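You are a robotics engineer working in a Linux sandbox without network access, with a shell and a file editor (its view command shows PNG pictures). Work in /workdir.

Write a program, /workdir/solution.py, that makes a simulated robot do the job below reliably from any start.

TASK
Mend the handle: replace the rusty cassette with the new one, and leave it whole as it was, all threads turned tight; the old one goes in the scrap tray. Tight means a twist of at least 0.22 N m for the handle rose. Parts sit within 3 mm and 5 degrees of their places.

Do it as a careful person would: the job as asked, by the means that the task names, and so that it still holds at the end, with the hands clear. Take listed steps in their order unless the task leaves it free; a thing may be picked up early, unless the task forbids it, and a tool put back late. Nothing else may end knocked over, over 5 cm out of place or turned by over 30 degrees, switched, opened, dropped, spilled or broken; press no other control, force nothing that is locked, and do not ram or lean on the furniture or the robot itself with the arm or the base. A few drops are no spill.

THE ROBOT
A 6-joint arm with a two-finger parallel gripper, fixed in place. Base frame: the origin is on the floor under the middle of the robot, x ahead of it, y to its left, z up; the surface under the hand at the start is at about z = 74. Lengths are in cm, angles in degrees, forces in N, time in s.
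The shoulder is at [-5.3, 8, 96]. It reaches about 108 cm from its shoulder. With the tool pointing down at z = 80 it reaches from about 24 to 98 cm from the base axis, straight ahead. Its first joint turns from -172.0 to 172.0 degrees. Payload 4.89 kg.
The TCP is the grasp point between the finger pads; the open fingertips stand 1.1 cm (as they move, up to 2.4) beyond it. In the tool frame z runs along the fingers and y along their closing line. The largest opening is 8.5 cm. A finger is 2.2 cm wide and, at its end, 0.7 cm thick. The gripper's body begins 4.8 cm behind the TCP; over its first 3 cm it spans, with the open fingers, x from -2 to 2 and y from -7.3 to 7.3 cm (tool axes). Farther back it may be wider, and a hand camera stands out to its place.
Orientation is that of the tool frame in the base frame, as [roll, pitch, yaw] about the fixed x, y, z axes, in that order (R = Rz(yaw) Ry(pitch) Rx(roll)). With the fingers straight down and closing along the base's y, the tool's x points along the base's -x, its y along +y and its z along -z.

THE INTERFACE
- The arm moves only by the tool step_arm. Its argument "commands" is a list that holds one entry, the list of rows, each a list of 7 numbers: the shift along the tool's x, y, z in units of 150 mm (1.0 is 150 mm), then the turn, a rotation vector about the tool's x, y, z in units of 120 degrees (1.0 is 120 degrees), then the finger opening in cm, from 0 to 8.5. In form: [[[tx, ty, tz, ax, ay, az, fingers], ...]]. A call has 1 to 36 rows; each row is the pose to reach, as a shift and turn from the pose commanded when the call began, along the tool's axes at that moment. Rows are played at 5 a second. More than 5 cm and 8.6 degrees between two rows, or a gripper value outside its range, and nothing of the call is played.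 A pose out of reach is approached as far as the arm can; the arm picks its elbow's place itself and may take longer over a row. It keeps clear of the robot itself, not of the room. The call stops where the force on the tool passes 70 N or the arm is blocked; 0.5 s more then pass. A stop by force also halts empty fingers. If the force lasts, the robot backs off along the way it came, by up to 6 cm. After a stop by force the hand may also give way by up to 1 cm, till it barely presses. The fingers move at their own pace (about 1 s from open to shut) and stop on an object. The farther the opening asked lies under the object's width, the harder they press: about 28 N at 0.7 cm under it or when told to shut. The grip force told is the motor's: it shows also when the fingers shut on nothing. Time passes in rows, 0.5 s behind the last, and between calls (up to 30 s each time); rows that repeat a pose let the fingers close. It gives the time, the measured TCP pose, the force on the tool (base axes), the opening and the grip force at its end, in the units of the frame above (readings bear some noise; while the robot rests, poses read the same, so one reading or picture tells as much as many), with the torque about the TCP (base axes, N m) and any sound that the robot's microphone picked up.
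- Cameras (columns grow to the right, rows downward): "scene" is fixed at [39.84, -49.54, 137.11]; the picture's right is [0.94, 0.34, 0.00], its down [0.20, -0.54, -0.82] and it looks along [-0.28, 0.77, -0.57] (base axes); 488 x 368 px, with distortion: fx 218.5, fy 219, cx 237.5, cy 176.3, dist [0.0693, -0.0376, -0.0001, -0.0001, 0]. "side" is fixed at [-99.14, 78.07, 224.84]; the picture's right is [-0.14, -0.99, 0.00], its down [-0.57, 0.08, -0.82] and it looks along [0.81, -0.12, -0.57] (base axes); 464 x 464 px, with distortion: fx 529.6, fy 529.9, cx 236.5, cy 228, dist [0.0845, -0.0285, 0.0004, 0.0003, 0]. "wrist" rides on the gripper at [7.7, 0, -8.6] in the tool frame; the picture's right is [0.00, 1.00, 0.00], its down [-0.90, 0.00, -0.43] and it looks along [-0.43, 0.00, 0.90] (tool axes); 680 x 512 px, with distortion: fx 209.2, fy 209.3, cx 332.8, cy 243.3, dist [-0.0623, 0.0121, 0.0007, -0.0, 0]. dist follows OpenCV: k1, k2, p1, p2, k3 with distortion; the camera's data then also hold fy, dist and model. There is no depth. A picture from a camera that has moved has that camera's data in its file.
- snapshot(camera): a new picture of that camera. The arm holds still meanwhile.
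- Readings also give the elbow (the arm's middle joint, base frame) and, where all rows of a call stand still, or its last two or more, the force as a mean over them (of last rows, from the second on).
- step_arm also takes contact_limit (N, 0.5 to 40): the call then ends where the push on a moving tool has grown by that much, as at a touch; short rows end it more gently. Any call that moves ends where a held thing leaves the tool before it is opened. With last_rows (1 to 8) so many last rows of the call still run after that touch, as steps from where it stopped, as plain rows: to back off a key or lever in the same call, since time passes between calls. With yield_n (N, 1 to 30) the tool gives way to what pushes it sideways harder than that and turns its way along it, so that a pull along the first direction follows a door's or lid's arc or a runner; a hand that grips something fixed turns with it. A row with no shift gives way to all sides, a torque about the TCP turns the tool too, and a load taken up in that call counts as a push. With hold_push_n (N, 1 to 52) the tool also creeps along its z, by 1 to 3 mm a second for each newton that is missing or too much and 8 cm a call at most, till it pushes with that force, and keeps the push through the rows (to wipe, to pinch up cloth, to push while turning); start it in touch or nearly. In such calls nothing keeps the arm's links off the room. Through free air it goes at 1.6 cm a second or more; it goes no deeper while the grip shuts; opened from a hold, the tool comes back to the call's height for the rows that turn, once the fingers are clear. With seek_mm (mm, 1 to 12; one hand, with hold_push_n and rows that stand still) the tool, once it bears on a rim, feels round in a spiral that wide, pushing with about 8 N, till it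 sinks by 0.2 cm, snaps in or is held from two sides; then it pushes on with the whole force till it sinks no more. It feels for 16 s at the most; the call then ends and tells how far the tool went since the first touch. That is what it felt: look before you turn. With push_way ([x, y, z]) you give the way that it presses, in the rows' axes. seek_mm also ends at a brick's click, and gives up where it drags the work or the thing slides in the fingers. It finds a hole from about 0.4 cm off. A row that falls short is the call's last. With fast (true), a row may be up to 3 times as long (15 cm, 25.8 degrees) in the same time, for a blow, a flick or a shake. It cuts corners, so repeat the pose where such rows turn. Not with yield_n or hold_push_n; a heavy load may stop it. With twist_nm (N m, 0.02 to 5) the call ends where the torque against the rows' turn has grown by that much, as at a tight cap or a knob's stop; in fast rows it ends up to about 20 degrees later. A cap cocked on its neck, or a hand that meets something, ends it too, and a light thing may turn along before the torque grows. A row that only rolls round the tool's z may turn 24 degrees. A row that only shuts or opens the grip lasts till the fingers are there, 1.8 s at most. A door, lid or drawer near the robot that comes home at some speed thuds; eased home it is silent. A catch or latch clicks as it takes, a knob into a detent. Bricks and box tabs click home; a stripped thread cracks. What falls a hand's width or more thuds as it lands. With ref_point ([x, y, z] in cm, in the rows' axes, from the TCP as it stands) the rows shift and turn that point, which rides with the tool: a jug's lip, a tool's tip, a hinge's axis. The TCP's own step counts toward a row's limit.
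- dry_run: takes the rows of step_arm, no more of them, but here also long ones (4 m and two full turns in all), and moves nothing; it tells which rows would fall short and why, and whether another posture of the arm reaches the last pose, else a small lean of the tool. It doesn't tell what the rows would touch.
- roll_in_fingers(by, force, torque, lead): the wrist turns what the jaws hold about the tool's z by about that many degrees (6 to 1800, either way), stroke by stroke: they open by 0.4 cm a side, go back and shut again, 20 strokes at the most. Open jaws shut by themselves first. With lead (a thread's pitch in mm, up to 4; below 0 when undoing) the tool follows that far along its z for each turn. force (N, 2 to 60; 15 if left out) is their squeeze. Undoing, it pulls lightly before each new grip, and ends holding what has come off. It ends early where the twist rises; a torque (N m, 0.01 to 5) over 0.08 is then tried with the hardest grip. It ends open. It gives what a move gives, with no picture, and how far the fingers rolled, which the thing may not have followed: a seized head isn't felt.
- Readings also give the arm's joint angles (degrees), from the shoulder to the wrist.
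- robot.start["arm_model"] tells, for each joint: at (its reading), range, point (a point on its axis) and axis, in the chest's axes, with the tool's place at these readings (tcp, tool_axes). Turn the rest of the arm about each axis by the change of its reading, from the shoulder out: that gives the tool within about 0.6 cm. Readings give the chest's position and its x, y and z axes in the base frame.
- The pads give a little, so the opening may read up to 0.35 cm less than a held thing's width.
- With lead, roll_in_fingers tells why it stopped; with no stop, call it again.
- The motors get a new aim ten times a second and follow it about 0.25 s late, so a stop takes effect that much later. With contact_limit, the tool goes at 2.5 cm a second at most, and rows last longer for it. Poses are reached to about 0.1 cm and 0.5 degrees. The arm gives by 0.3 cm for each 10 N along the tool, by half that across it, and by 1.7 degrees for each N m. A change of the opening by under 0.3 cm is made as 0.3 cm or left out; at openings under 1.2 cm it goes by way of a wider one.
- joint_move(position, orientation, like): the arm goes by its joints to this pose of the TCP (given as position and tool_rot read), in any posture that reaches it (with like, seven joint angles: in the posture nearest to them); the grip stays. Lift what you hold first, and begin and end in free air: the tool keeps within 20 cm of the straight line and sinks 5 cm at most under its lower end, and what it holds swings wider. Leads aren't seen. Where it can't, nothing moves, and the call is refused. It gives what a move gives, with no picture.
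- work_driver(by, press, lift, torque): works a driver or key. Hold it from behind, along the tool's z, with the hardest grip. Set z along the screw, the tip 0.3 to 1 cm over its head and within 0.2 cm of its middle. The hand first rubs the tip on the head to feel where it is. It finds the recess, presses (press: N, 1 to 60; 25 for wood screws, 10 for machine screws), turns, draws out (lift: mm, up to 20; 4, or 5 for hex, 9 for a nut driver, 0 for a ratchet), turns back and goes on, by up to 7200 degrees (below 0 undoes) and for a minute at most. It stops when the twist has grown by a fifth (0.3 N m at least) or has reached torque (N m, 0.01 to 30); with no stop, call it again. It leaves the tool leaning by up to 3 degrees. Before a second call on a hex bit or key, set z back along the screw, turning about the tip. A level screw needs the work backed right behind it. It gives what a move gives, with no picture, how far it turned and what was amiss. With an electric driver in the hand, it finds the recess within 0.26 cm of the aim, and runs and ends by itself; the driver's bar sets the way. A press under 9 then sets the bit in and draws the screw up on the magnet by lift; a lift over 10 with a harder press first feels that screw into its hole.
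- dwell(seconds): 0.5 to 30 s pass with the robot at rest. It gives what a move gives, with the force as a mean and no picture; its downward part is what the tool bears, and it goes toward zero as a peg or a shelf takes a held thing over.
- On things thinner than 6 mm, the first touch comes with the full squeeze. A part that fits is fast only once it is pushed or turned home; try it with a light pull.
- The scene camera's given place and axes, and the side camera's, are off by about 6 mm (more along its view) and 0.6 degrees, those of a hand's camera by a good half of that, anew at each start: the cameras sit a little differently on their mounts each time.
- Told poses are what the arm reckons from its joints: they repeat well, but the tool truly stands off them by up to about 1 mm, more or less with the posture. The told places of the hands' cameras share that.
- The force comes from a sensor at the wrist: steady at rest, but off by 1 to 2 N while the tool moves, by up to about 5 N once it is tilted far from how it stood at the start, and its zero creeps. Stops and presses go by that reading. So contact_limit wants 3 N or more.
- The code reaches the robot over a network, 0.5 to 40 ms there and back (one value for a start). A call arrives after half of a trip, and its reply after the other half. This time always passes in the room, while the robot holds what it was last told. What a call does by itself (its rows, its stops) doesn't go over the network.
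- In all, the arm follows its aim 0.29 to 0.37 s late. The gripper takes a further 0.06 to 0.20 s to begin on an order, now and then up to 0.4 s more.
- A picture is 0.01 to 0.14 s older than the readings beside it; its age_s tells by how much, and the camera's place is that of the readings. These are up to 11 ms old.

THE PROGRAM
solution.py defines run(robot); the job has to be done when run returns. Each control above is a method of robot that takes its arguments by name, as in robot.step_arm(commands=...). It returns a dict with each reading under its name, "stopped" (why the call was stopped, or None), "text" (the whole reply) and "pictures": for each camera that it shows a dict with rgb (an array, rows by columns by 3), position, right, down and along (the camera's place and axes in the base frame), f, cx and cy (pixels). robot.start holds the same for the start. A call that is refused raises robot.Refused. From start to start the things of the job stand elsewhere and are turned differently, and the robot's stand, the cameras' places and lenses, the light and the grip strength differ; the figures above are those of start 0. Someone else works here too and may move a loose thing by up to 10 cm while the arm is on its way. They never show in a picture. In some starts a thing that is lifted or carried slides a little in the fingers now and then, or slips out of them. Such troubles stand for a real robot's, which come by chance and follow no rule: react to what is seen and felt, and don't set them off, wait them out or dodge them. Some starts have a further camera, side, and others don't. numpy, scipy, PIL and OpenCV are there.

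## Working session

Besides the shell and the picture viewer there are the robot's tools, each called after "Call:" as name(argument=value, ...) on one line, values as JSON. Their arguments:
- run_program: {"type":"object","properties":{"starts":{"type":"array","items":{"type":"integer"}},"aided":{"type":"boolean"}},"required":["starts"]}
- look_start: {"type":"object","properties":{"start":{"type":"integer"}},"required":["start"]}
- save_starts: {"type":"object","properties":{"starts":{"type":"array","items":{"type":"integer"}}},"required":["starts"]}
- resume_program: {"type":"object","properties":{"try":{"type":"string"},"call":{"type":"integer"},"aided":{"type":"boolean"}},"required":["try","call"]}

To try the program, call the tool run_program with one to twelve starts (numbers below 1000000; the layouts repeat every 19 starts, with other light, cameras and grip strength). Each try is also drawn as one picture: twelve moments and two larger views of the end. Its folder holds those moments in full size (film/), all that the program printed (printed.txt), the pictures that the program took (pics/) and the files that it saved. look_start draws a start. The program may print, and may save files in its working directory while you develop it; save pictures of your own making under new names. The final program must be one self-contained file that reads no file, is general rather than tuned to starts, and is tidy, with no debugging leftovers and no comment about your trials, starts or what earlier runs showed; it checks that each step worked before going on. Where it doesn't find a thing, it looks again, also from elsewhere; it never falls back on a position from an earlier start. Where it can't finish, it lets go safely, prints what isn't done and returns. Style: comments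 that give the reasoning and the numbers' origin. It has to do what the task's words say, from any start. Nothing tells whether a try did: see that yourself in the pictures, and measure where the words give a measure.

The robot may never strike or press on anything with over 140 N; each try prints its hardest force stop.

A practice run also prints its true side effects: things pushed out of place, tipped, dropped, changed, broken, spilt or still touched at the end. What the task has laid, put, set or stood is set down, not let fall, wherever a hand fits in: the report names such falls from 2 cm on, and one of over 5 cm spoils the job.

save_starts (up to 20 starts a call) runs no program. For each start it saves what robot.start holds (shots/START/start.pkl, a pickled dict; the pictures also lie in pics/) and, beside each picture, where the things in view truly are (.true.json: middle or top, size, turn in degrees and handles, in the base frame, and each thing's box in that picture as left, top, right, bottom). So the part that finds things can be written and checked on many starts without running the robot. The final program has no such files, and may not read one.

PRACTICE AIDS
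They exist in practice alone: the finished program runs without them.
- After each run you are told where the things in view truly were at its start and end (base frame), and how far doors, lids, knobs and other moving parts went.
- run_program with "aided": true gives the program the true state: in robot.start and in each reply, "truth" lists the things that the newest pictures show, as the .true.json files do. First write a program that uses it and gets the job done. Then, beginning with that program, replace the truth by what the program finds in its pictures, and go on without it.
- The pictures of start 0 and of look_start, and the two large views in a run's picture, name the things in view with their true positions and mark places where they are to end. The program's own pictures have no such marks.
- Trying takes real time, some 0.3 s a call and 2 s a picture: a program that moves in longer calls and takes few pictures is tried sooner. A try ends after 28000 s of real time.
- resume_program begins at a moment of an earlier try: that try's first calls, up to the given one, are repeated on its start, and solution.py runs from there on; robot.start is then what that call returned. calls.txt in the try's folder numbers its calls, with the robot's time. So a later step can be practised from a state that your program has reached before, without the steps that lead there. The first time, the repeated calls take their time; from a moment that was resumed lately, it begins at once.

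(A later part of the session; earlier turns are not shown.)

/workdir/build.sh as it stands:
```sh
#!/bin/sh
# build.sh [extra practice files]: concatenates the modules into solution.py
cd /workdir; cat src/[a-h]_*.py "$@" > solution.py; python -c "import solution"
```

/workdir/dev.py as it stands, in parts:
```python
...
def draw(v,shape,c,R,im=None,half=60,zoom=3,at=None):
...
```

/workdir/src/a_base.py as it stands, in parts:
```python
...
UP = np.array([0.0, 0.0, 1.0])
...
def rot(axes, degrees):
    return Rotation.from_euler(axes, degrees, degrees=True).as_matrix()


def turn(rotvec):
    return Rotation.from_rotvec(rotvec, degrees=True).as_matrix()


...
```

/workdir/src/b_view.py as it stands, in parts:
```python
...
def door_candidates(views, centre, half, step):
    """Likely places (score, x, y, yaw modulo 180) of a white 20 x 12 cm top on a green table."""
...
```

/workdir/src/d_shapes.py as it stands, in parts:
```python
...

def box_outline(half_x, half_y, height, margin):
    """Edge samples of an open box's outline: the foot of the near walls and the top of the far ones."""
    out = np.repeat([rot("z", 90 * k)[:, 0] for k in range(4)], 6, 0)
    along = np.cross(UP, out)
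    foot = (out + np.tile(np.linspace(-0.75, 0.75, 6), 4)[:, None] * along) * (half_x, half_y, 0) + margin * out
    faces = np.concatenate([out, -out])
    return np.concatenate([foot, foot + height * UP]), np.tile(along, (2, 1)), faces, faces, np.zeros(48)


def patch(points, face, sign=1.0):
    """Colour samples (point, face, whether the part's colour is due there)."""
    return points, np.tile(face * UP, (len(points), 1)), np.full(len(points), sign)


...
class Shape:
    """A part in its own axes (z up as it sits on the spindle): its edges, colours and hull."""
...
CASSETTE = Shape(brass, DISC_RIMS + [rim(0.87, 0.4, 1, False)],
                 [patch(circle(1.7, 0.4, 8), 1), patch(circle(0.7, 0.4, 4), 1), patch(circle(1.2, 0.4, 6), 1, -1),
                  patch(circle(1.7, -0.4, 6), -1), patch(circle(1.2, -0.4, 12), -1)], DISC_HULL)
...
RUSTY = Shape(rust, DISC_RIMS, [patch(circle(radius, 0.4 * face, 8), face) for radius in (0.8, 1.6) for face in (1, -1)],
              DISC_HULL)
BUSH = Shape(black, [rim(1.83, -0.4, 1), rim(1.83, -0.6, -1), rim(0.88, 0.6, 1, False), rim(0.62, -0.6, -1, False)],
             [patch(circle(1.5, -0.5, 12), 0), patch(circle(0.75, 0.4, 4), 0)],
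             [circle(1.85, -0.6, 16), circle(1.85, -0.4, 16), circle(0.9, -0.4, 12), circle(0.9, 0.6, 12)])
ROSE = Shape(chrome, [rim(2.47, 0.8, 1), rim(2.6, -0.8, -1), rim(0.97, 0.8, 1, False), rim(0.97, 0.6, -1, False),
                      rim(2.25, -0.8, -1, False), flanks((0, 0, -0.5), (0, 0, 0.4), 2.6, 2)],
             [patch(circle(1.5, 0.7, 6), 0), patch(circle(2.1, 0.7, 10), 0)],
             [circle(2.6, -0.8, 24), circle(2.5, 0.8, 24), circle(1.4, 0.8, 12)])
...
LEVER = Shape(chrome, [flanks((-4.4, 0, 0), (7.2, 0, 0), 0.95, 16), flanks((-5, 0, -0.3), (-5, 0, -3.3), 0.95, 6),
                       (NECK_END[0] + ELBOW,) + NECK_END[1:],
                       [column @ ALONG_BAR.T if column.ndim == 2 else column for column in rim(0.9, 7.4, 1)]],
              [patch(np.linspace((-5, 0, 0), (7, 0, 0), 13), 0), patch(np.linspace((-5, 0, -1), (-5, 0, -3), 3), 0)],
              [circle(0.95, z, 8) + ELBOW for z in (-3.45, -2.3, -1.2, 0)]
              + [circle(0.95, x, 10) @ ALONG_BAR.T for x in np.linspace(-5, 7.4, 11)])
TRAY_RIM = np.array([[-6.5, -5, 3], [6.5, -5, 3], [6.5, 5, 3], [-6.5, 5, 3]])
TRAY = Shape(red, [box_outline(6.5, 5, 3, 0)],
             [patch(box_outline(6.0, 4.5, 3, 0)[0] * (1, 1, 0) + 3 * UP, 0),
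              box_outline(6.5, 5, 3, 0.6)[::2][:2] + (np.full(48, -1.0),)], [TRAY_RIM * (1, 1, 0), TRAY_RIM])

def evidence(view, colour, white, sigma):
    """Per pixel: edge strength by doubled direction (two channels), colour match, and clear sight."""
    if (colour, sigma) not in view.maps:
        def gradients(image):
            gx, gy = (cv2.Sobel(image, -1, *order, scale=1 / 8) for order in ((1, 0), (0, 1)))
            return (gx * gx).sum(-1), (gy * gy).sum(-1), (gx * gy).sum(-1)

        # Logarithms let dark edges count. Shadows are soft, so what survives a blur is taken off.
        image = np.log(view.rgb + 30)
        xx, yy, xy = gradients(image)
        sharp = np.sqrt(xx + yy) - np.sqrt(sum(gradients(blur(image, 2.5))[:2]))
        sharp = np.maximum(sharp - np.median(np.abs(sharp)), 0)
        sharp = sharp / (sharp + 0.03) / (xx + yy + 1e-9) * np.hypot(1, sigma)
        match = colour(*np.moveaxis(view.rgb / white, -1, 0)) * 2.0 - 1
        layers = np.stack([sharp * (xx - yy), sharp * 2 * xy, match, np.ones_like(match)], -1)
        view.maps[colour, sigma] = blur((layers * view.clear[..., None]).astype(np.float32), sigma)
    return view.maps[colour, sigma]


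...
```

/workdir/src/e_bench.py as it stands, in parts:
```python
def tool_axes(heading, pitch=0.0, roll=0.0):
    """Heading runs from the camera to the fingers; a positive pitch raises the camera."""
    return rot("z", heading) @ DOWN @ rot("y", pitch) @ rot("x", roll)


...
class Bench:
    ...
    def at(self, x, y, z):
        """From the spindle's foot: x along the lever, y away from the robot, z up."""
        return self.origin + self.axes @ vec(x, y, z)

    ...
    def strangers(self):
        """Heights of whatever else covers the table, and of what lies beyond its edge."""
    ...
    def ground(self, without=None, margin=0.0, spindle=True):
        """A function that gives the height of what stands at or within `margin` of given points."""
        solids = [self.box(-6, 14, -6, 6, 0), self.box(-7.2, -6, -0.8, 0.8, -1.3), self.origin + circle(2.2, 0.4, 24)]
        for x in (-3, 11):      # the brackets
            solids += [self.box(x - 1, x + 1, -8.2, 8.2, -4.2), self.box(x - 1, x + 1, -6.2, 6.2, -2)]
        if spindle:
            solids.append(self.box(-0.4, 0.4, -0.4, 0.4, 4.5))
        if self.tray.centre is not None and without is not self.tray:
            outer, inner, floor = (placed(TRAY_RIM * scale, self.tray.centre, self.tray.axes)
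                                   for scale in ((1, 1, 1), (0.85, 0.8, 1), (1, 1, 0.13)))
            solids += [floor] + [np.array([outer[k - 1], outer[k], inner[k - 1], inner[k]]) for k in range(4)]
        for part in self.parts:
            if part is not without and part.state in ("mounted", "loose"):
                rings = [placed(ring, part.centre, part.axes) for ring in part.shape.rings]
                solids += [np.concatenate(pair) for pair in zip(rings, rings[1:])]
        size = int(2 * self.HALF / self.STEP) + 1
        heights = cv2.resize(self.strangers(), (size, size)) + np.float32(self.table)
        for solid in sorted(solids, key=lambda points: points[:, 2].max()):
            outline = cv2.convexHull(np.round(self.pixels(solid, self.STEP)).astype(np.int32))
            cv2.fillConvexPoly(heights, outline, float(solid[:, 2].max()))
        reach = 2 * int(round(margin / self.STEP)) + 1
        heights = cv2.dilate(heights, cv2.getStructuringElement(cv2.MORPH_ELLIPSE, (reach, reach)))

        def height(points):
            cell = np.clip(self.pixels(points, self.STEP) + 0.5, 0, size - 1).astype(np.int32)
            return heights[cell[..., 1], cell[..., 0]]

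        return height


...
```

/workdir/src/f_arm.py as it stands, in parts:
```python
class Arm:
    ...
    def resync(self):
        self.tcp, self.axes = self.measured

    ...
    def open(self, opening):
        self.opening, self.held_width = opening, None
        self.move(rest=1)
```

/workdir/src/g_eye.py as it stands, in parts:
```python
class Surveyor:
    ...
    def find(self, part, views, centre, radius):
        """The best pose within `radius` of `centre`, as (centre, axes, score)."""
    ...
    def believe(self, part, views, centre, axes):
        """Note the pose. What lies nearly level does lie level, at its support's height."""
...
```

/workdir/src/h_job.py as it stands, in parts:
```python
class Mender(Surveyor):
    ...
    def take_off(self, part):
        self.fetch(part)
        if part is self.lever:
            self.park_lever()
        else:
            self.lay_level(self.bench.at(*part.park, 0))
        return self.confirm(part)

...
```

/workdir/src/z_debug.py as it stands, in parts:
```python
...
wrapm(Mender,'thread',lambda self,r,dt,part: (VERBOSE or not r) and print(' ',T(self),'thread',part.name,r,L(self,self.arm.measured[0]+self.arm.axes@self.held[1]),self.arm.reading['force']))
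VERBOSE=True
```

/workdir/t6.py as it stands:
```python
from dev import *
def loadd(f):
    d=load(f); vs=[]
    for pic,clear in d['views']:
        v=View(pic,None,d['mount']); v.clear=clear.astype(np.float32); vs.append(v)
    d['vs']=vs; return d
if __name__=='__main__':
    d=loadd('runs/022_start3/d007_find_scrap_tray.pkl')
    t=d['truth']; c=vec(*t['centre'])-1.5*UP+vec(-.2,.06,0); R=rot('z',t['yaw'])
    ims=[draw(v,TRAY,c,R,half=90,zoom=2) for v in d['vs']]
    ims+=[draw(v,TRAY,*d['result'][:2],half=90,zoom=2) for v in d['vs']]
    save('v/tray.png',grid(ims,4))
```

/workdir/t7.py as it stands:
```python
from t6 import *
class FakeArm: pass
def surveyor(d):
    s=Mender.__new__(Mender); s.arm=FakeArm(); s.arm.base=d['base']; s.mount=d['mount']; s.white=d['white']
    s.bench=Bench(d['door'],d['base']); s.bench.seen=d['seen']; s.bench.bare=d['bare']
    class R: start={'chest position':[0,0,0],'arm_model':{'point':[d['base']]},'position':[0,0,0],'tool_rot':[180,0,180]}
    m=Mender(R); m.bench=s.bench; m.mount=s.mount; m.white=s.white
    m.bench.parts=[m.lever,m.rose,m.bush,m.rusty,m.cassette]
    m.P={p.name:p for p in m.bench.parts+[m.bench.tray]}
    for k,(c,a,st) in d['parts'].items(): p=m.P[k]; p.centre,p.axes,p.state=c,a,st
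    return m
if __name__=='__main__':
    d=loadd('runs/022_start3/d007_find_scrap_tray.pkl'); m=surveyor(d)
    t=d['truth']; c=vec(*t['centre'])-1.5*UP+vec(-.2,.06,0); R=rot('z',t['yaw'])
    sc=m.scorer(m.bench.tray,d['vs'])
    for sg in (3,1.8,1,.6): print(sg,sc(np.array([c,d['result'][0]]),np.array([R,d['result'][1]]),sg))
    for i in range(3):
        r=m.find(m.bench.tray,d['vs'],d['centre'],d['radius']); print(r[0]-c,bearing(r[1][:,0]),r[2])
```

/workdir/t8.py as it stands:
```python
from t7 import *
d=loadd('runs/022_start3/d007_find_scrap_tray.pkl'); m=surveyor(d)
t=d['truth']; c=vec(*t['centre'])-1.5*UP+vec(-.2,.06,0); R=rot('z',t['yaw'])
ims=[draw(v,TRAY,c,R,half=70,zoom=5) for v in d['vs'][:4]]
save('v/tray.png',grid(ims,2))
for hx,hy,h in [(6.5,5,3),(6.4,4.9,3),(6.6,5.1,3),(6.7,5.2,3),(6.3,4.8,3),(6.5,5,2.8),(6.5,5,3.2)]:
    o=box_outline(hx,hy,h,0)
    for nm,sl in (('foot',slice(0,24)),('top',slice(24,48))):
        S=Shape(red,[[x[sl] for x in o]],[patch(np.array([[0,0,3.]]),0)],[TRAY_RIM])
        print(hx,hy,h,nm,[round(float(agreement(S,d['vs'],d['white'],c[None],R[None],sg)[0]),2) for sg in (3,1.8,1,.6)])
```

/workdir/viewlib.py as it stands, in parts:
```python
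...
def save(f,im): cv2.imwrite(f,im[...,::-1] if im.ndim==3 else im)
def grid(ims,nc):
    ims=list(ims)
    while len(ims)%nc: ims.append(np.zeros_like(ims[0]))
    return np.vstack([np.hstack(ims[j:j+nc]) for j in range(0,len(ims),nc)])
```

View /workdir/v/tray.png

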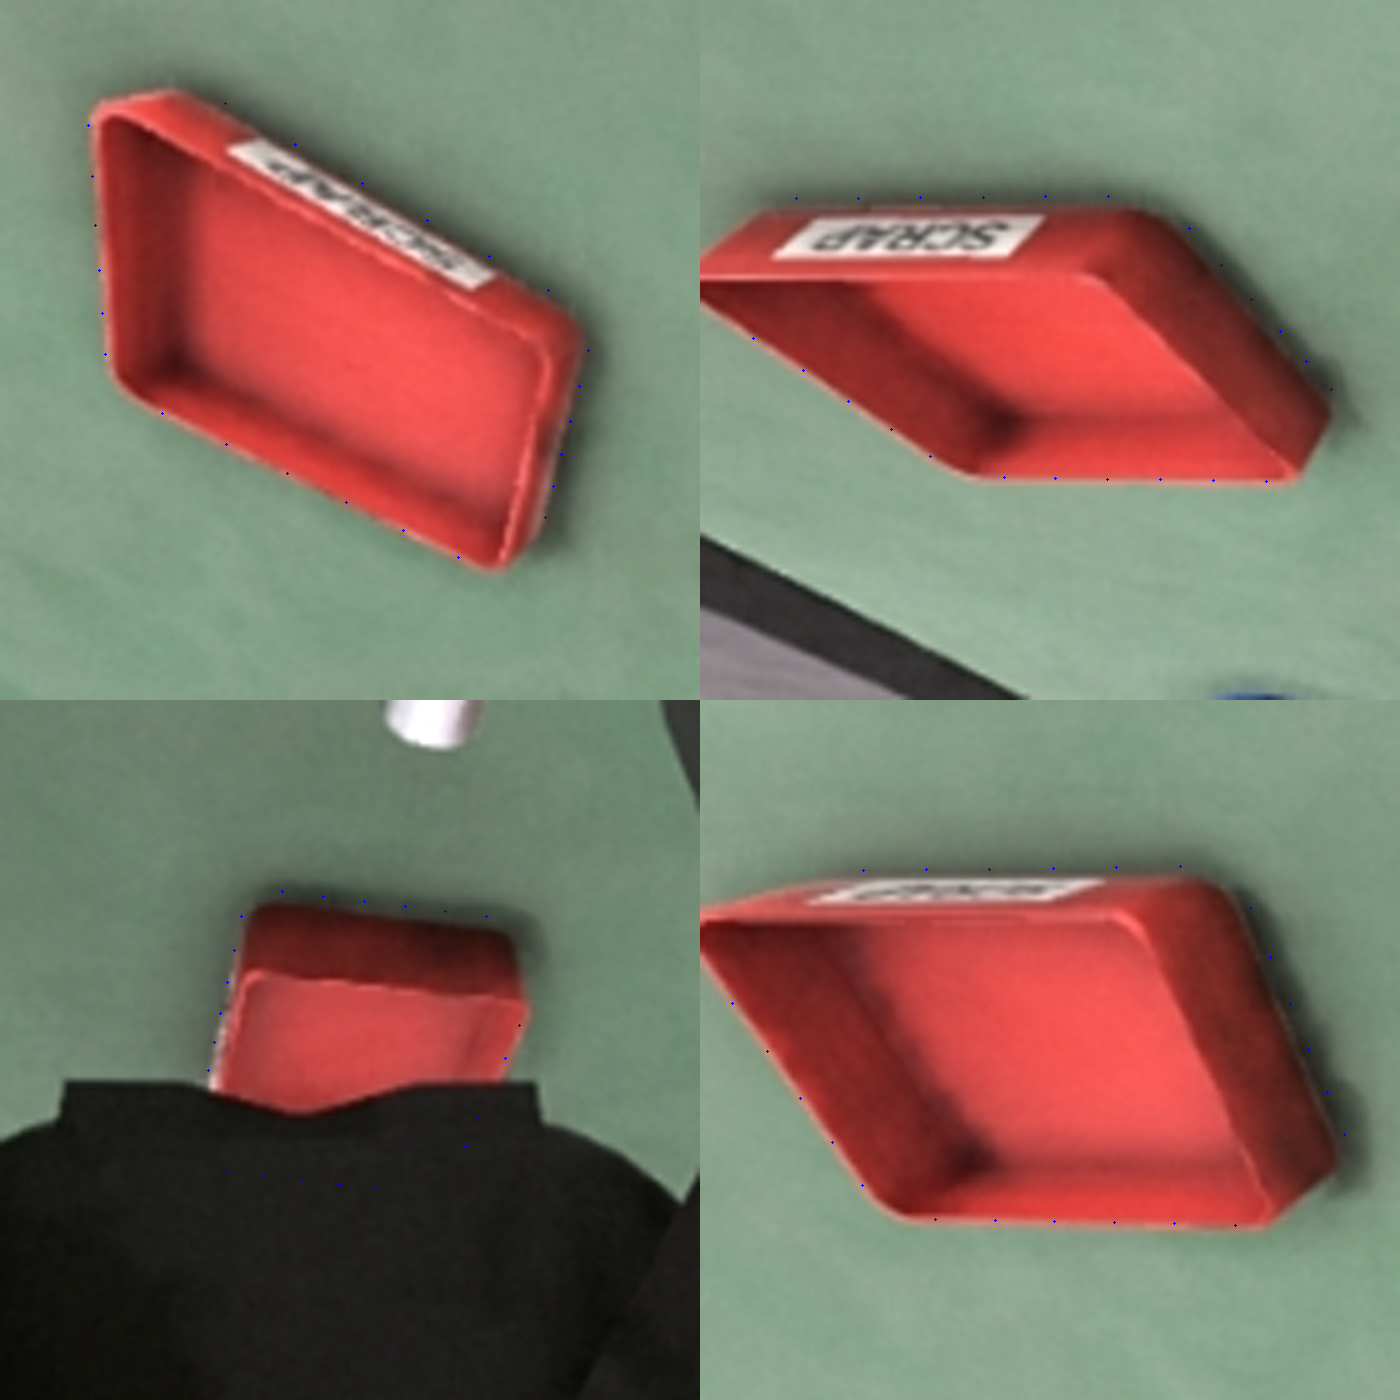

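```bash
cd /workdir && python - <<'E'
p='src/d_shapes.py'; s=open(p).read()
a=s.index("def box_outline"); b=s.index("def patch(")
s=s[:a]+'''def walls(half_x, half_y, z, side):
    """Edge samples of a level rectangle whose sides show from outside (side 1) or from inside (-1)."""
    out = np.repeat([rot("z", 90 * k)[:, 0] for k in range(4)], 6, 0)
    along = np.cross(UP, out)
    points = (out + np.tile(np.linspace(-0.75, 0.75, 6), 4)[:, None] * along) * (half_x, half_y, 0) + z * UP
    return points, along, side * out, side * out, np.zeros(24)


'''+s[b:]
a=s.index("TRAY = Shape("); b=s.index("def evidence")
s=s[:a]+"""TRAY = Shape(red, [walls(5.8, 4.3, 0, 1), walls(6.35, 4.85, 3, -1)],     # its walls flare
             [patch(walls(5.8, 4.3, 3, 0)[0], 0)]
             + [(*walls(*outside)[:3:2], np.full(24, -1.0)) for outside in ((6.5, 5, 0, 1), (7, 5.5, 3, -1))],
             [TRAY_RIM * (0.9, 0.87, 0), TRAY_RIM])


"""+s[b:]
open(p,'w').write(s)
E
python t7.py; sed -i 's/for hx,hy,h in .*/for hx,hy,h in [(6.1,4.6,3),(6,4.5,3),(5.9,4.4,3),(5.8,4.3,3),(5.7,4.2,3),(5.6,4.1,3)]:/; s/o=box_outline(hx,hy,h,0)/o=walls(hx,hy,0,1)/; s/,(.top.,slice(24,48))/,/' t8.py; python t8.py
```

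```text
3 [0.58 0.19]
1.8 [0.44 0.13]
1 [0.33 0.09]
0.6 [0.26 0.06]
[-0.69  2.05  0.28] 43.41076327564579 0.2941857742712014
[-0.78  2.13  0.41] -135.9853598497078 0.29261503176538556
[-0.92  2.18  0.55] -135.629174853922 0.2841600648026896
6.1 4.6 3 foot [1.18, 0.91, 0.72, 0.64]
6 4.5 3 foot [1.15, 0.88, 0.69, 0.62]
5.9 4.4 3 foot [1.11, 0.84, 0.64, 0.57]
5.8 4.3 3 foot [1.07, 0.79, 0.59, 0.51]
5.7 4.2 3 foot [1.03, 0.76, 0.56, 0.47]
5.6 4.1 3 foot [0.98, 0.72, 0.52, 0.45]
```

```bash
cd /workdir && python - <<'E'
p='src/e_bench.py'; s=open(p).read()
s=s.replace("heights = cv2.resize(self.strangers(), (size, size)) + np.float32(self.table)","heights = cv2.resize(self.strangers(), (size, size)) * (without is not self.tray) + np.float32(self.table)")
open(p,'w').write(s)
p='src/d_shapes.py'; s=open(p).read()
s=s.replace("walls(5.8, 4.3, 0, 1)","walls(6.15, 4.65, 0, 1)").replace("((6.5, 5, 0, 1), (7, 5.5, 3, -1))","((6.8, 5.3, 0, 1), (7, 5.5, 3, -1))").replace("TRAY_RIM * (0.9, 0.87, 0)","TRAY_RIM * (0.95, 0.93, 0)")
open(p,'w').write(s)
E
python t7.py; sed -i 's/^VERBOSE=True/VERBOSE=False/' src/z_debug.py; ./build.sh src/z_debug.py
```

```text
3 [1.05 0.39]
1.8 [0.92 0.31]
1 [0.8  0.26]
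0.6 [0.74 0.24]
[-0.    0.06  0.01] 134.72647821319566 0.7437610831942394
[-0.    0.06  0.01] 134.7669371959442 0.7437243932893737
[-0.01  0.06  0.01] -45.29537124157344 0.7437530661791285
```

Call:
run_program(starts=[2,6,18,12,13,14,15,16], aided=true)

```text
start 2: the program ran to its end; ended at 576 s after 261 calls; force stops 0; side effects: none; picture: runs/023_start2/film.png
truly, at the start (base frame, cm): cassette middle [21.3, 69.3, 74.4], turned 82.0 degrees; handle rose middle [16.3, 89.8, 79.3], turned -45.0 degrees; door lever middle [20.3, 85.7, 83.0], turned -45.0 degrees; lev scrap top [45.3, 65.8, 74.4], turned -45.0 degrees
truly, at the end (base frame, cm): handle rose middle [16.3, 89.8, 79.3], turned -104.0 degrees; door lever middle [20.4, 85.7, 83.0], turned -45.0 degrees; rusty cassette middle [44.8, 65.7, 74.8], turned -100.0 degrees; lev scrap top [45.3, 65.8, 74.4], turned -45.0 degrees; scrap tray middle [45.3, 65.8, 75.5], turned -45.0 degrees; lever rest middle [3.2, 115.6, 76.1], turned -45.0 degrees
  [33s #7] touch +0.16 [0.1, 0.5, -0.4]
  [35s #7] door [16.24 89.9  78.35] 314.7 mount [ 0.18  0.15  0.22 -0.01  0.05  0.6 ] [-0.06  0.1  -0.05]
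  [35s #7] find scrap tray r 38 [37.36  3.37 -4.4 ] tilt 0 score 0.69 err [-0.21 -0.35 -0.05] tilt 0/0 6s
  [35s #7] find new cassette r 38 [ 18.07 -10.91  -3.91] tilt 7 score 0.52 err [-0.14 -0.02  0.04] tilt 7/0 5s
The lever is not in the hand; looking for it.
  [73s #10] find lever r 14 [ 6.05 -0.54  3.75] tilt 23 score 0.39 err [ 0.08 -0.03 -1.6 ] tilt 23/28 26s
  [82s #10] took lever [ 93. -19.  -0.] held [-0.49  0.    1.62] tcp [ 7.05 -0.5   5.16] [-1.3, -1.1, 0.8] 1.84
Done: take off the lever
Done: unscrew the rose
Done: take off the bush
Done: put the rusty cassette in the scrap tray
   yaw err -2.9
Done: fit the new cassette
Done: put back the bush
Done: screw the rose tight
Done: push the lever home

start 6: the program did not end by itself; ended at 93 s after 48 calls; force stops 0; side effects: lev lever is still touched; picture: runs/023_start6/film.png
truly, at the start (base frame, cm): cassette middle [33.7, 71.2, 74.4], turned -99.0 degrees; nylon bush middle [16.3, 89.8, 80.2], turned -45.0 degrees; handle rose middle [16.3, 89.8, 79.3], turned -45.0 degrees; door lever middle [20.3, 85.7, 83.0], turned -45.0 degrees; lev scrap top [45.3, 65.8, 74.4], turned -45.0 degrees
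truly, at the end (base frame, cm): cassette middle [33.7, 71.2, 74.4], turned -99.0 degrees; nylon bush middle [16.3, 89.8, 80.2], turned -45.0 degrees; handle rose middle [16.3, 89.8, 79.3], turned -45.0 degrees; door lever middle [20.3, 85.5, 84.4], turned -44.0 degrees; lev scrap top [45.3, 65.8, 74.4], turned -45.0 degrees; leaflet middle [28.2, 115.4, 87.3], turned -51.0 degrees; lever rest middle [3.2, 115.6, 76.1], turned -45.0 degrees; scrap tray middle [45.3, 65.8, 75.5], turned -45.0 degrees
  [32s #7] touch +0.20 [-0.2, 0.3, -0.4]
  [33s #7] door [16.23 89.74 78.4 ] 315.3 mount [ 0.07 -0.26 -0.25 -0.39 -0.28  0.08] [-0.07 -0.06 -0.  ]
  [33s #7] find scrap tray r 38 [37.68  3.48 -4.4 ] tilt 0 score 0.76 err [ 0.18  0.02 -0.  ] tilt 0/0 5s
  [33s #7] find new cassette r 38 [25.45 -0.86 -4.01] tilt 3 score 0.61 err [-0.    0.01 -0.01] tilt 3/0 6s
The lever is not in the hand; looking for it.
  [70s #10] find lever r 14 [ 5.51 -0.25  6.35] tilt 7 score 0.58 err [ 0.16 -0.16  0.02] tilt 7/9 8s
  [92s #10] took lever [-89.   7.   0.] held [-4.8   0.    0.23] tcp [ 0.81 -0.09  7.2 ] [4.3, 5.9, 1.0] 1.86

start 18: the program ran to its end; ended at 309 s after 169 calls; force stops 0; side effects: none; picture: runs/023_start18/film.png
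truly, at the start (base frame, cm): cassette middle [73.3, 39.5, 74.4], turned -78.0 degrees; handle rose middle [65.0, 47.0, 79.3], turned -90.0 degrees; door lever middle [65.0, 41.2, 83.0], turned -90.0 degrees; lev scrap top [65.3, 24.0, 74.4], turned -23.0 degrees; scrap tray middle [65.3, 24.0, 75.5], turned -23.0 degrees
truly, at the end (base frame, cm): nylon bush middle [61.4, 50.6, 79.0], turned -92.0 degrees; handle rose middle [65.1, 40.7, 79.2], turned -77.0 degrees; door lever middle [62.7, 35.5, 78.1], turned 0.0 degrees; rusty cassette middle [65.5, 24.0, 74.8], turned 0.0 degrees; lev scrap top [65.3, 24.0, 74.4], turned -23.0 degrees; scrap tray middle [65.3, 24.0, 75.5], turned -23.0 degrees; leaflet middle [88.9, 43.9, 87.3], turned -92.0 degrees; lever rest middle [74.0, 74.5, 76.1], turned -90.0 degrees
  [31s #7] touch +0.26 [0.2, -0.1, 1.3]
  [32s #7] door [65.07 46.88 78.33] 270.3 mount [ 0.3  -0.09 -0.24 -0.16 -0.17 -0.14] [ 0.07 -0.12 -0.07]
  [32s #7] find scrap tray r 38 [22.87  0.33 -4.4 ] tilt 0 score 0.71 err [-0.02  0.23 -0.07] tilt 0/0 5s
  [32s #7] find new cassette r 38 [ 13.24 -35.87  -2.48] tilt 37 score 0.34 err [  5.81 -44.06   1.45] tilt 37/0 5s
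Done: take off the lever
Done: unscrew the rose
Done: take off the bush
Done: put the rusty cassette in the scrap tray
  [218s #15] confirm new cassette False [ 11.79 -36.33  -2.48] -0.27 err [  4.36 -44.51   1.45] tilt 37/0
  [229s #18] find new cassette r 14 [ -0.72 -39.75   2.77] tilt 80 score 0.21 err [ -8.16 -47.93   6.7 ] tilt 80/0 3s
  [244s #21] find new cassette r 4 [ -0.84 -39.44   2.88] tilt 22 score -0.25 err [ -8.27 -47.63   6.81] tilt 22/0 1s
  [256s #25] find new cassette r 38 [-1.94 13.23 -2.33] tilt 135 score 0.42 err [-9.38  5.05  1.6 ] tilt 135/0 6s
  [274s #28] find new cassette r 4 [-1.65 13.41 -2.53] tilt 67 score -0.07 err [-9.08  5.22  1.4 ] tilt 67/0 1s
  [286s #32] find new cassette r 38 [-30.03  32.35  -2.63] tilt 71 score 0.39 err [-37.46  24.17   1.3 ] tilt 71/0 5s
  [304s #35] find new cassette r 4 [-31.13  33.24  -2.87] tilt 33 score -0.27 err [-38.56  25.06   1.06] tilt 33/0 1s
Stopped: the new cassette was not found. Not done: fit the new cassette; put back the bush; screw the rose tight; push the lever home

start 12: the program ran to its end; ended at 486 s after 222 calls; force stops 0; side effects: none; picture: runs/023_start12/film.png
truly, at the start (base frame, cm): cassette middle [12.4, 69.2, 74.4], turned 120.0 degrees; nylon bush middle [16.3, 82.7, 80.2], turned -45.0 degrees; handle rose middle [16.3, 82.7, 79.3], turned -45.0 degrees; door lever middle [20.3, 78.6, 83.0], turned -45.0 degrees; lev scrap top [40.5, 60.9, 74.4], turned -99.0 degrees; scrap tray middle [40.5, 60.9, 75.5], turned -99.0 degrees
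truly, at the end (base frame, cm): cassette middle [16.3, 82.8, 79.2], turned 44.0 degrees; nylon bush middle [16.2, 82.8, 80.2], turned -40.0 degrees; handle rose middle [16.3, 82.7, 79.3], turned -83.0 degrees; door lever middle [20.3, 78.6, 83.0], turned -45.0 degrees; rusty cassette middle [40.4, 60.9, 74.8], turned -123.0 degrees; lev scrap top [40.5, 60.9, 74.4], turned -99.0 degrees; scrap tray middle [40.5, 60.9, 75.5], turned -99.0 degrees; leaflet middle [40.1, 96.1, 87.3], turned -39.0 degrees; lever rest middle [3.2, 108.5, 76.1], turned -45.0 degrees
  [34s #7] touch +0.17 [0.2, -0.2, -0.8]
  [35s #7] door [16.19 82.8  78.35] 314.7 mount [-0.3  -0.13  0.24 -0.62 -0.14  0.18] [-0.11  0.1  -0.05]
  [35s #7] find scrap tray r 38 [32.5   1.69 -4.4 ] tilt 0 score 0.67 err [-0.17 -0.18 -0.05] tilt 0/0 6s
  [35s #7] find new cassette r 38 [  6.86 -12.27  -3.95] tilt 1 score 0.55 err [-0.14 -0.02  0.  ] tilt 1/0 5s
Done: take off the lever
Done: unscrew the rose
Done: take off the bush
Done: put the rusty cassette in the scrap tray
   yaw err 1.5
Done: fit the new cassette
Done: put back the bush
Done: screw the rose tight
Done: push the lever home

start 13: the program ran to its end; ended at 495 s after 220 calls; force stops 0; side effects: none; picture: runs/023_start13/film.png
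truly, at the start (base frame, cm): cassette middle [32.2, 61.3, 74.4], turned -87.0 degrees; nylon bush middle [19.8, 86.3, 80.2], turned -45.0 degrees; handle rose middle [19.8, 86.3, 79.3], turned -45.0 degrees; door lever middle [23.9, 82.2, 83.0], turned -45.0 degrees; lev scrap top [42.8, 68.4, 74.4], turned 0.0 degrees
truly, at the end (base frame, cm): cassette middle [19.8, 86.3, 79.2], turned -45.0 degrees; nylon bush middle [19.8, 86.2, 80.2], turned -45.0 degrees; handle rose middle [19.8, 86.3, 79.3], turned -149.0 degrees; door lever middle [23.9, 82.2, 83.0], turned -44.0 degrees; rusty cassette middle [42.6, 68.4, 74.8], turned 31.0 degrees; lev scrap top [42.8, 68.4, 74.4], turned 0.0 degrees; scrap tray middle [42.8, 68.4, 75.5], turned 0.0 degrees; lever rest middle [6.7, 112.1, 76.1], turned -45.0 degrees; leaflet middle [44.5, 101.8, 87.3], turned -53.0 degrees
  [36s #7] door [19.85 86.2  78.23] 314.7 mount [-0.13 -0.21 -0.15 -0.35  0.04  0.14] [ 0.05 -0.1  -0.17]
  [36s #7] find scrap tray r 38 [28.82  3.64 -4.4 ] tilt 0 score 0.73 err [ 0.02 -0.13 -0.17] tilt 0/0 6s
  [36s #7] find new cassette r 38 [26.49 -8.88 -4.02] tilt 2 score 0.50 err [ 0.11 -0.13 -0.19] tilt 2/0 5s
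Done: take off the lever
Done: unscrew the rose
Done: take off the bush
Done: put the rusty cassette in the scrap tray
   yaw err -1.1
Done: fit the new cassette
Done: put back the bush
Done: screw the rose tight
Done: push the lever home

start 14: the program ran to its end; ended at 486 s after 215 calls; force stops 0; side effects: none; picture: runs/023_start14/film.png
truly, at the start (base frame, cm): cassette middle [28.1, 58.3, 74.4], turned 74.0 degrees; handle rose middle [19.8, 79.2, 79.3], turned -45.0 degrees; door lever middle [23.9, 75.1, 83.0], turned -45.0 degrees; lev scrap top [39.3, 54.4, 74.4], turned -119.0 degrees
truly, at the end (base frame, cm): cassette middle [19.8, 79.2, 79.2], turned 135.0 degrees; nylon bush middle [19.8, 79.2, 80.2], turned -45.0 degrees; handle rose middle [19.8, 79.2, 79.3], turned -84.0 degrees; door lever middle [23.8, 75.1, 83.0], turned -46.0 degrees; rusty cassette middle [39.0, 54.2, 74.8], turned -141.0 degrees; lev scrap top [39.3, 54.4, 74.4], turned -119.0 degrees; scrap tray middle [39.3, 54.4, 75.5], turned -119.0 degrees; lever rest middle [6.7, 105.0, 76.1], turned -45.0 degrees
  [33s #7] door [19.78 79.17 78.37] 314.8 mount [-0.08  0.29 -0.15 -0.43  0.27 -0.07] [-0.02 -0.03 -0.03]
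  [33s #7] find scrap tray r 38 [31.2  -3.73 -4.4 ] tilt 0 score 0.70 err [-0.13 -0.1  -0.03] tilt 0/0 6s
  [33s #7] find new cassette r 38 [20.7  -8.94 -3.96] tilt 6 score 0.48 err [ 0.03 -0.13  0.01] tilt 6/0 6s
Done: take off the lever
Done: unscrew the rose
Done: take off the bush
Done: put the rusty cassette in the scrap tray
   yaw err -3.1
Done: fit the new cassette
Done: put back the bush
Done: screw the rose tight
  [462s #21] took lever [  0.  -1. -18.] held [-4.79 -0.   -0.05] tcp [11.61 -7.77  0.82] [0.6, 0.2, -0.8] 1.88
Done: push the lever home

start 15: the program ran to its end; ended at 479 s after 214 calls; force stops 0; side effects: none; picture: runs/023_start15/film.png
truly, at the start (base frame, cm): cassette middle [49.3, 62.1, 74.4], turned 126.0 degrees; handle rose middle [30.4, 75.7, 79.3], turned -45.0 degrees; door lever middle [34.5, 71.6, 83.0], turned -45.0 degrees; lev scrap top [59.4, 51.6, 74.4], turned -45.0 degrees
truly, at the end (base frame, cm): cassette middle [30.4, 75.7, 79.2], turned 43.0 degrees; handle rose middle [30.4, 75.7, 79.3], turned 29.0 degrees; door lever middle [34.4, 71.5, 83.0], turned -46.0 degrees; rusty cassette middle [59.1, 51.4, 74.8], turned -89.0 degrees; lev scrap top [59.4, 51.6, 74.4], turned -45.0 degrees; leaflet middle [46.0, 97.4, 87.3], turned -44.0 degrees; scrap tray middle [59.4, 51.6, 75.5], turned -45.0 degrees; lever rest middle [17.3, 101.5, 76.1], turned -45.0 degrees
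  [35s #7] touch +0.14 [0.3, -0.2, -0.8]
  [36s #7] door [30.33 75.64 78.31] 314.6 mount [ 0.08  0.39 -0.08  0.05 -0.04  0.32] [-0.07 -0.06 -0.09]
  [36s #7] find scrap tray r 38 [37.36  3.37 -4.4 ] tilt 0 score 0.72 err [-0.18 -0.44 -0.09] tilt 0/0 6s
  [36s #7] find new cassette r 38 [22.97  3.8  -4.1 ] tilt 1 score 0.49 err [ 0.01 -0.19 -0.19] tilt 1/0 5s
Done: take off the lever
Done: unscrew the rose
Done: take off the bush
Done: put the rusty cassette in the scrap tray
   yaw err 1.3
Done: fit the new cassette
Done: put back the bush
Done: screw the rose tight
Done: push the lever home

start 16: the program ran to its end; ended at 564 s after 248 calls; force stops 1, the hardest at 86 N; side effects: none; picture: runs/023_start16/film.png
truly, at the start (base frame, cm): cassette middle [27.8, 57.5, 74.4], turned 118.0 degrees; nylon bush middle [12.7, 79.2, 80.2], turned -45.0 degrees; handle rose middle [12.7, 79.2, 79.3], turned -45.0 degrees; door lever middle [16.8, 75.1, 83.0], turned -45.0 degrees; lev scrap top [41.7, 55.2, 74.4], turned -45.0 degrees; scrap tray middle [41.7, 55.2, 75.5], turned -45.0 degrees
truly, at the end (base frame, cm): cassette middle [12.7, 79.2, 79.2], turned 44.0 degrees; nylon bush middle [12.7, 79.2, 80.2], turned -45.0 degrees; handle rose middle [12.7, 79.2, 79.3], turned 151.0 degrees; door lever middle [16.7, 75.0, 83.0], turned -46.0 degrees; rusty cassette middle [41.4, 54.9, 74.8], turned -89.0 degrees; lev scrap top [41.7, 55.2, 74.4], turned -45.0 degrees; scrap tray middle [41.7, 55.2, 75.5], turned -45.0 degrees; lever rest middle [-0.4, 105.0, 76.1], turned -45.0 degrees
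  [32s #7] touch +0.19 [0.0, 0.2, -0.5]
  [34s #7] door [12.68 79.09 78.35] 315.0 mount [ 0.12  0.02  0.26 -0.15  0.19  0.05] [-0.02 -0.11 -0.05]
  [34s #7] find scrap tray r 38 [37.55  3.42 -4.4 ] tilt 0 score 0.70 err [ 0.14 -0.22 -0.05] tilt 0/0 6s
  [34s #7] find new cassette r 38 [26.04 -4.74 -4.07] tilt 0 score 0.47 err [ 0.09 -0.17 -0.13] tilt 0/0 6s
Done: take off the lever
Done: unscrew the rose
Done: take off the bush
Done: put the rusty cassette in the scrap tray
   yaw err 1.4
Done: fit the new cassette
Done: put back the bush
The rose is not in the hand; looking for it.
  [331s #21] find rose r 14 [ 1.2  -0.1   2.63] tilt 47 score 0.62 err [ 0.07 -0.12 -0.12] tilt 47/48 4s
  [370s #24] find rose r 14 [  3.74 -18.11  -3.54] tilt 1 score 0.83 err [ 0.05 -0.17  0.01] tilt 1/0 4s
Done: screw the rose tight
Done: push the lever home
```

```bash
cd /workdir; cat runs/023_start6/printed.txt | tail -20; tail -8 runs/023_start6/calls.txt | cut -c1-400; ls runs/023_start6; grep -n -i "force" runs/023_start16/calls.txt | cut -c1-250 | head -20; free -m
```

```text
  [32s #7] touch +0.20 [-0.2, 0.3, -0.4]
  [33s #7] door [16.23 89.74 78.4 ] 315.3 mount [ 0.07 -0.26 -0.25 -0.39 -0.28  0.08] [-0.07 -0.06 -0.  ]
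  [33s #7] find scrap tray r 38 [37.68  3.48 -4.4 ] tilt 0 score 0.76 err [ 0.18  0.02 -0.  ] tilt 0/0 5s
  [33s #7] find new cassette r 38 [25.45 -0.86 -4.01] tilt 3 score 0.61 err [-0.    0.01 -0.01] tilt 3/0 6s
The lever is not in the hand; looking for it.
  [70s #10] find lever r 14 [ 5.51 -0.25  6.35] tilt 7 score 0.58 err [ 0.16 -0.16  0.02] tilt 7/9 8s
  [92s #10] took lever [-89.   7.   0.] held [-4.8   0.    0.23] tcp [ 0.81 -0.09  7.2 ] [4.3, 5.9, 1.0] 1.86
41 79.9 s step_arm
42 80.7 s step_arm
43 85.5 s step_arm
44 86.6 s step_arm
45 88.2 s step_arm
46 90.0 s step_arm
47 91.7 s step_arm
48 93.1 s step_arm
calls.txt
d010_find_lever.pkl
film
film.png
pics
printed.txt
solution.py
               total        used        free      shared  buff/cache   available
Mem:            3984         344        3494          13         366        3639
Swap:              0           0           0
```

View /workdir/runs/023_start6/film.png

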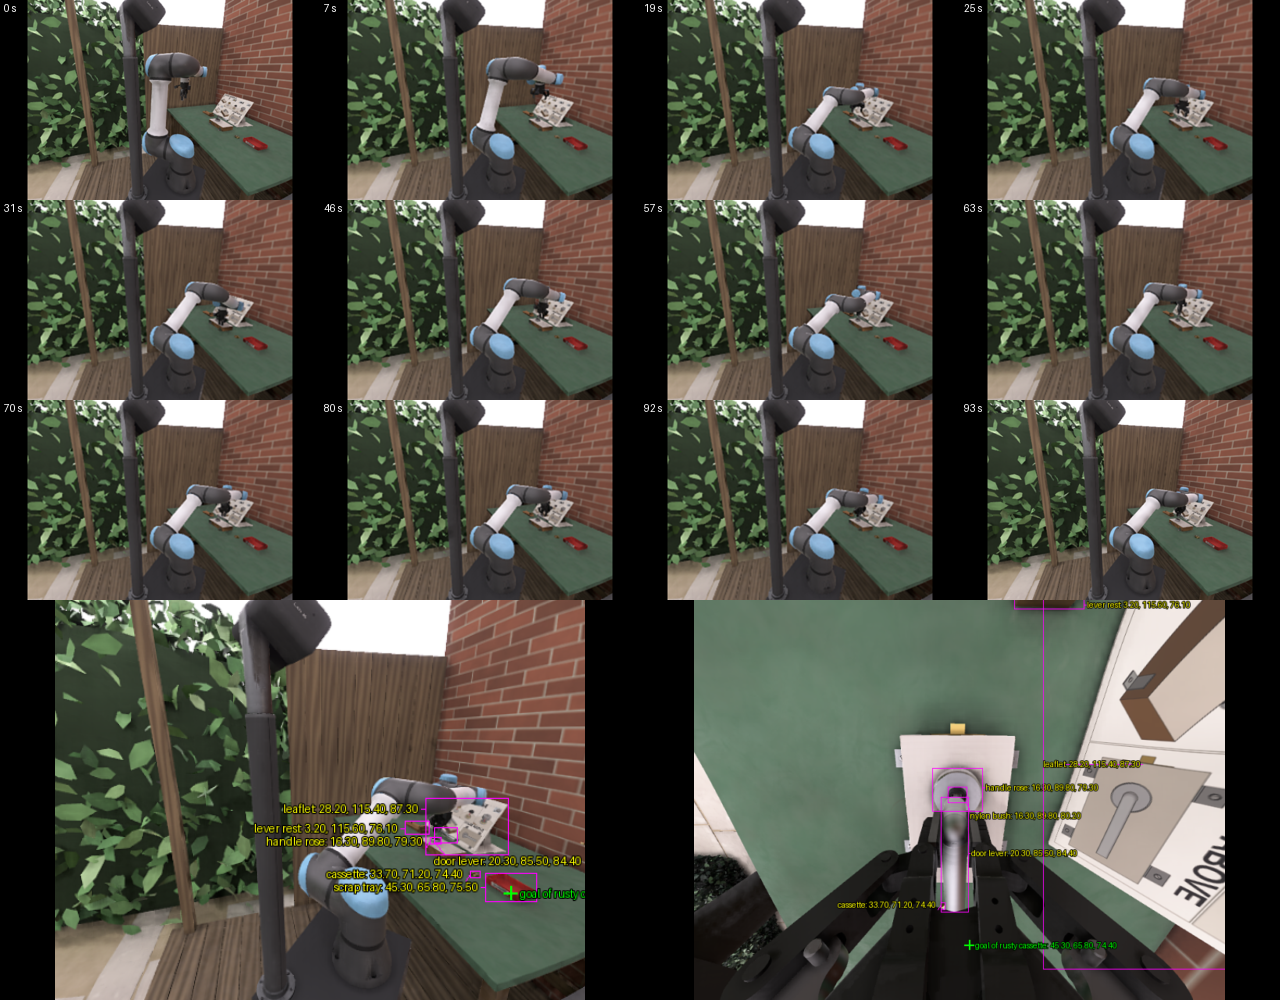

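```bash
cd /workdir && dmesg 2>/dev/null | tail -5; cat /sys/fs/cgroup/memory.events /sys/fs/cgroup/memory.max /sys/fs/cgroup/memory.peak 2>/dev/null; cat > t9.py <<'E'
from t7 import *
import resource
rss=lambda: resource.getrusage(resource.RUSAGE_SELF).ru_maxrss/1024
d=loadd('runs/023_start6/d010_find_lever.pkl'); m=surveyor(d); print(rss())
t=time.time(); r=m.find(m.lever,d['vs'],d['centre'],d['radius']); print(r[2],time.time()-t,rss())
door_candidates(d['vs']*2, d['base'],105,1.0); print(rss())
E
python t9.py; cat runs/023_start16/calls.txt | awk '{print $4}' | sort | uniq -c; nproc
```

```text
121.47265625
0.5867956516530117 7.615907430648804 233.65625
234.4375
      1 dwell
      2 roll_in_fingers
     27 snapshot
    218 step_arm
2
```

```bash
cd /workdir && cat > mock.py <<'E'
from t7 import *
class Mock:
    def __init__(s,tcp,axes,w=8.5): s.p,s.R,s.w=tcp,axes,w; s.n=0; s.block=0
    def read(s): return dict(position=list(s.p),tool_rot=list(Rotation.from_matrix(s.R).as_euler('xyz',degrees=True)),gripper_width=max(s.w,s.block),stopped=None,text='',force=[0,0,0],time=0)
    def step_arm(s,commands,**k):
        r=np.array(commands[0][-1]); s.p=s.p+s.R@r[:3]*15; s.R=s.R@turn(r[3:6]*120); s.w=r[6]; s.n+=1
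        print('call',len(commands[0]),s.p,k); return s.read()
    def dwell(s,**k): return s.read()
def attach(m,tcp,axes):
    r=Mock(tcp,axes); m.robot=m.arm.robot=r; m.arm.reading=r.read(); m.arm.resync(); return r
if __name__=='__main__':
    d=loadd('runs/023_start6/d010_find_lever.pkl'); m=surveyor(d)
    m.believe(m.lever,d['vs'],*d['result'][:2]); r=attach(m,m.bench.at(5,0,10.5),tool_axes(m.bench.front)); r.block=1.86
    m.confirm=lambda p: True
    m.lever.state='mounted'
    t=time.time(); m.take_off(m.lever); print(time.time()-t)
E
timeout 100 python mock.py; ls -la runs/023_start6 runs/023_start2 runs/023_start18 --time-style=full-iso | head -50
```

```text
call 2 [19.78 86.22 88.9 ] {}
call 1 [19.78 86.22 89.68] {}
call 13 [16.75 88.83 89.68] {}
call 5 [16.75 88.83 87.51] {'contact_limit': 5}
call 6 [16.57 88.99 85.53] {'contact_limit': 5}
call 3 [16.57 88.99 85.53] {}
call 4 [16.57 88.99 86.53] {'contact_limit': 30}
call 1 [16.57 88.99 87.62] {}
call 13 [18.84 76.03 87.62] {}
call 3 [18.84 76.03 82.07] {}
call 5 [18.84 76.03 80.37] {'contact_limit': 8}
call 7 [18.84 76.03 79.07] {'contact_limit': 4}
call 2 [18.84 76.03 79.07] {}
call 2 [18.84 76.03 81.57] {}
0.04989337921142578
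runs/023_start18:
total 51064
drwxr-xr-x  4 agent agent    4096 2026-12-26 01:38:23.829503957 +0000 .
drwxr-xr-x 44 agent agent    4096 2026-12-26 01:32:54.205493765 +0000 ..
-rw-r--r--  1 agent agent    3379 1970-01-01 00:00:00.000000000 +0000 calls.txt
-rw-r--r--  1 agent agent 8426436 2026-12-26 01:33:21.813494619 +0000 d007_find_new_cassette.pkl
-rw-r--r--  1 agent agent 4246887 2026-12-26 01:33:40.593495200 +0000 d010_confirm_lever.pkl
-rw-r--r--  1 agent agent 1460712 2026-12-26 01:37:09.065997461 +0000 d015_confirm_new_cassette.pkl
-rw-r--r--  1 agent agent 4247058 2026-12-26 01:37:17.689501912 +0000 d018_find_new_cassette.pkl
-rw-r--r--  1 agent agent 4247107 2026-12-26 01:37:27.440704428 +0000 d021_find_new_cassette.pkl
-rw-r--r--  1 agent agent 9819743 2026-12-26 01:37:41.490057385 +0000 d025_find_new_cassette.pkl
-rw-r--r--  1 agent agent 4247107 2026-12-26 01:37:49.380523120 +0000 d028_find_new_cassette.pkl
-rw-r--r--  1 agent agent 9819743 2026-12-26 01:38:02.227057060 +0000 d032_find_new_cassette.pkl
-rw-r--r--  1 agent agent 4247107 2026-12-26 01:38:11.355798453 +0000 d035_find_new_cassette.pkl
drwxr-xr-x  2 agent agent    4096 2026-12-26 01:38:23.717503954 +0000 film
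-rw-r--r--  1 agent agent 1419373 1970-01-01 00:00:00.000000000 +0000 film.png
drwxr-xr-x  2 agent agent    4096 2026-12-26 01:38:10.333503540 +0000 pics
-rw-r--r--  1 agent agent    1425 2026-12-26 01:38:11.355798453 +0000 printed.txt
-rw-r--r--  1 agent agent   66820 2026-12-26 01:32:40.309397770 +0000 solution.py

runs/023_start2:
total 18212
drwxr-xr-x  4 agent agent    4096 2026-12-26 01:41:04.917508938 +0000 .
drwxr-xr-x 44 agent agent    4096 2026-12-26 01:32:54.205493765 +0000 ..
-rw-r--r--  1 agent agent    5326 1970-01-01 00:00:00.000000000 +0000 calls.txt
-rw-r--r--  1 agent agent 4247071 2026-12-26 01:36:15.110212386 +0000 d010_find_lever.pkl
-rw-r--r--  1 agent agent 4246887 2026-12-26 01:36:34.533254758 +0000 d013_confirm_lever.pkl
-rw-r--r--  1 agent agent 4246887 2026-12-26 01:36:50.296932814 +0000 d016_confirm_lever.pkl
-rw-r--r--  1 agent agent 4246887 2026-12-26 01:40:25.014224989 +0000 d027_confirm_lever.pkl
drwxr-xr-x  2 agent agent    4096 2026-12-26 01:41:04.813508934 +0000 film
-rw-r--r--  1 agent agent 1558921 1970-01-01 00:00:00.000000000 +0000 film.png
drwxr-xr-x  2 agent agent    4096 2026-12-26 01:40:24.305507682 +0000 pics
-rw-r--r--  1 agent agent     866 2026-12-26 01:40:51.253508515 +0000 printed.txt
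-rw-r--r--  1 agent agent   66820 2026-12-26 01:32:53.692417072 +0000 solution.py

runs/023_start6:
total 5624
drwxr-xr-x  4 agent agent    4096 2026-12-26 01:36:17.161500041 +0000 .
drwxr-xr-x 44 agent agent    4096 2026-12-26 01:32:54.205493765 +0000 ..
-rw-r--r--  1 agent agent     893 1970-01-01 00:00:00.000000000 +0000 calls.txt
-rw-r--r--  1 agent agent 4247071 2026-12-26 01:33:57.026496602 +0000 d010_find_lever.pkl
drwxr-xr-x  2 agent agent    4096 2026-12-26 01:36:17.149500040 +0000 film
-rw-r--r--  1 agent agent 1413926 1970-01-01 00:00:00.000000000 +0000 film.png
drwxr-xr-x  2 agent agent    4096 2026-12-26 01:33:47.771013385 +0000 pics
-rw-r--r--  1 agent agent     619 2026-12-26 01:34:02.885495889 +0000 printed.txt
-rw-r--r--  1 agent agent   66820 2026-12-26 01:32:40.831917684 +0000 solution.py
```

```bash
cd /workdir && awk '$2>285 && $2<375' runs/023_start16/calls.txt | tr '\n' ';'; ls runs/023_start16 runs/023_start16/film; cat > t10.py <<'E'
from t7 import *
import sys
def show(f,out,half=50,zoom=4):
    d=loadd(f); sh={'lever':LEVER,'rose':ROSE,'bush':BUSH,'rusty cassette':RUSTY,'new cassette':CASSETTE,'scrap tray':TRAY}[d['name']]
    return [draw(v,sh,*d['result'][:2],half=half,zoom=zoom) for v in d['vs']]
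if __name__=='__main__':
    ims=[]
    for f in sys.argv[3:]: ims+=show(f,None,int(sys.argv[1]),float(sys.argv[2]))[-3:]
    save('v/x.png',grid(ims,3))
E
python t10.py 70 3 runs/023_start16/d021_find_rose.pkl runs/023_start2/d010_find_lever.pkl runs/023_start14/d021_confirm_lever.pkl
```

```text
154 286.3 s step_arm;155 288.2 s step_arm;156 289.5 s step_arm;157 291.0 s step_arm;158 292.1 s step_arm;159 293.3 s step_arm;160 295.4 s step_arm;161 298.5 s step_arm;162 299.6 s step_arm;163 300.6 s step_arm;164 302.1 s step_arm;165 302.4 s snapshot;166 304.6 s step_arm;167 306.9 s step_arm;168 308.2 s step_arm;169 310.1 s step_arm;170 312.2 s step_arm;171 313.8 s step_arm;172 316.0 s step_arm;173 317.8 s dwell;174 319.5 s step_arm;175 320.8 s step_arm;176 324.1 s step_arm;177 324.3 s snapshot;178 327.7 s step_arm;179 327.9 s snapshot;180 331.3 s step_arm;181 331.5 s snapshot;182 337.3 s step_arm;183 338.6 s step_arm;184 340.5 s step_arm;185 342.4 s step_arm;186 344.3 s step_arm;187 345.9 s step_arm;188 351.0 s step_arm;189 353.2 s step_arm;190 354.6 s step_arm;191 355.7 s step_arm;192 357.4 s step_arm;193 358.7 s step_arm;194 363.0 s step_arm;195 363.2 s snapshot;196 366.6 s step_arm;197 366.9 s snapshot;198 370.3 s step_arm;199 370.6 s snapshot;runs/023_start16:
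calls.txt
d010_confirm_lever.pkl
d021_find_rose.pkl
d024_find_rose.pkl
d027_confirm_lever.pkl
film
film.png
pics
printed.txt
solution.py

runs/023_start16/film:
00_0s.png
01_25s.png
02_57s.png
03_81s.png
04_106s.png
05_136s.png
06_169s.png
07_212s.png
08_265s.png
09_331s.png
10_481s.png
11_564s.png
```

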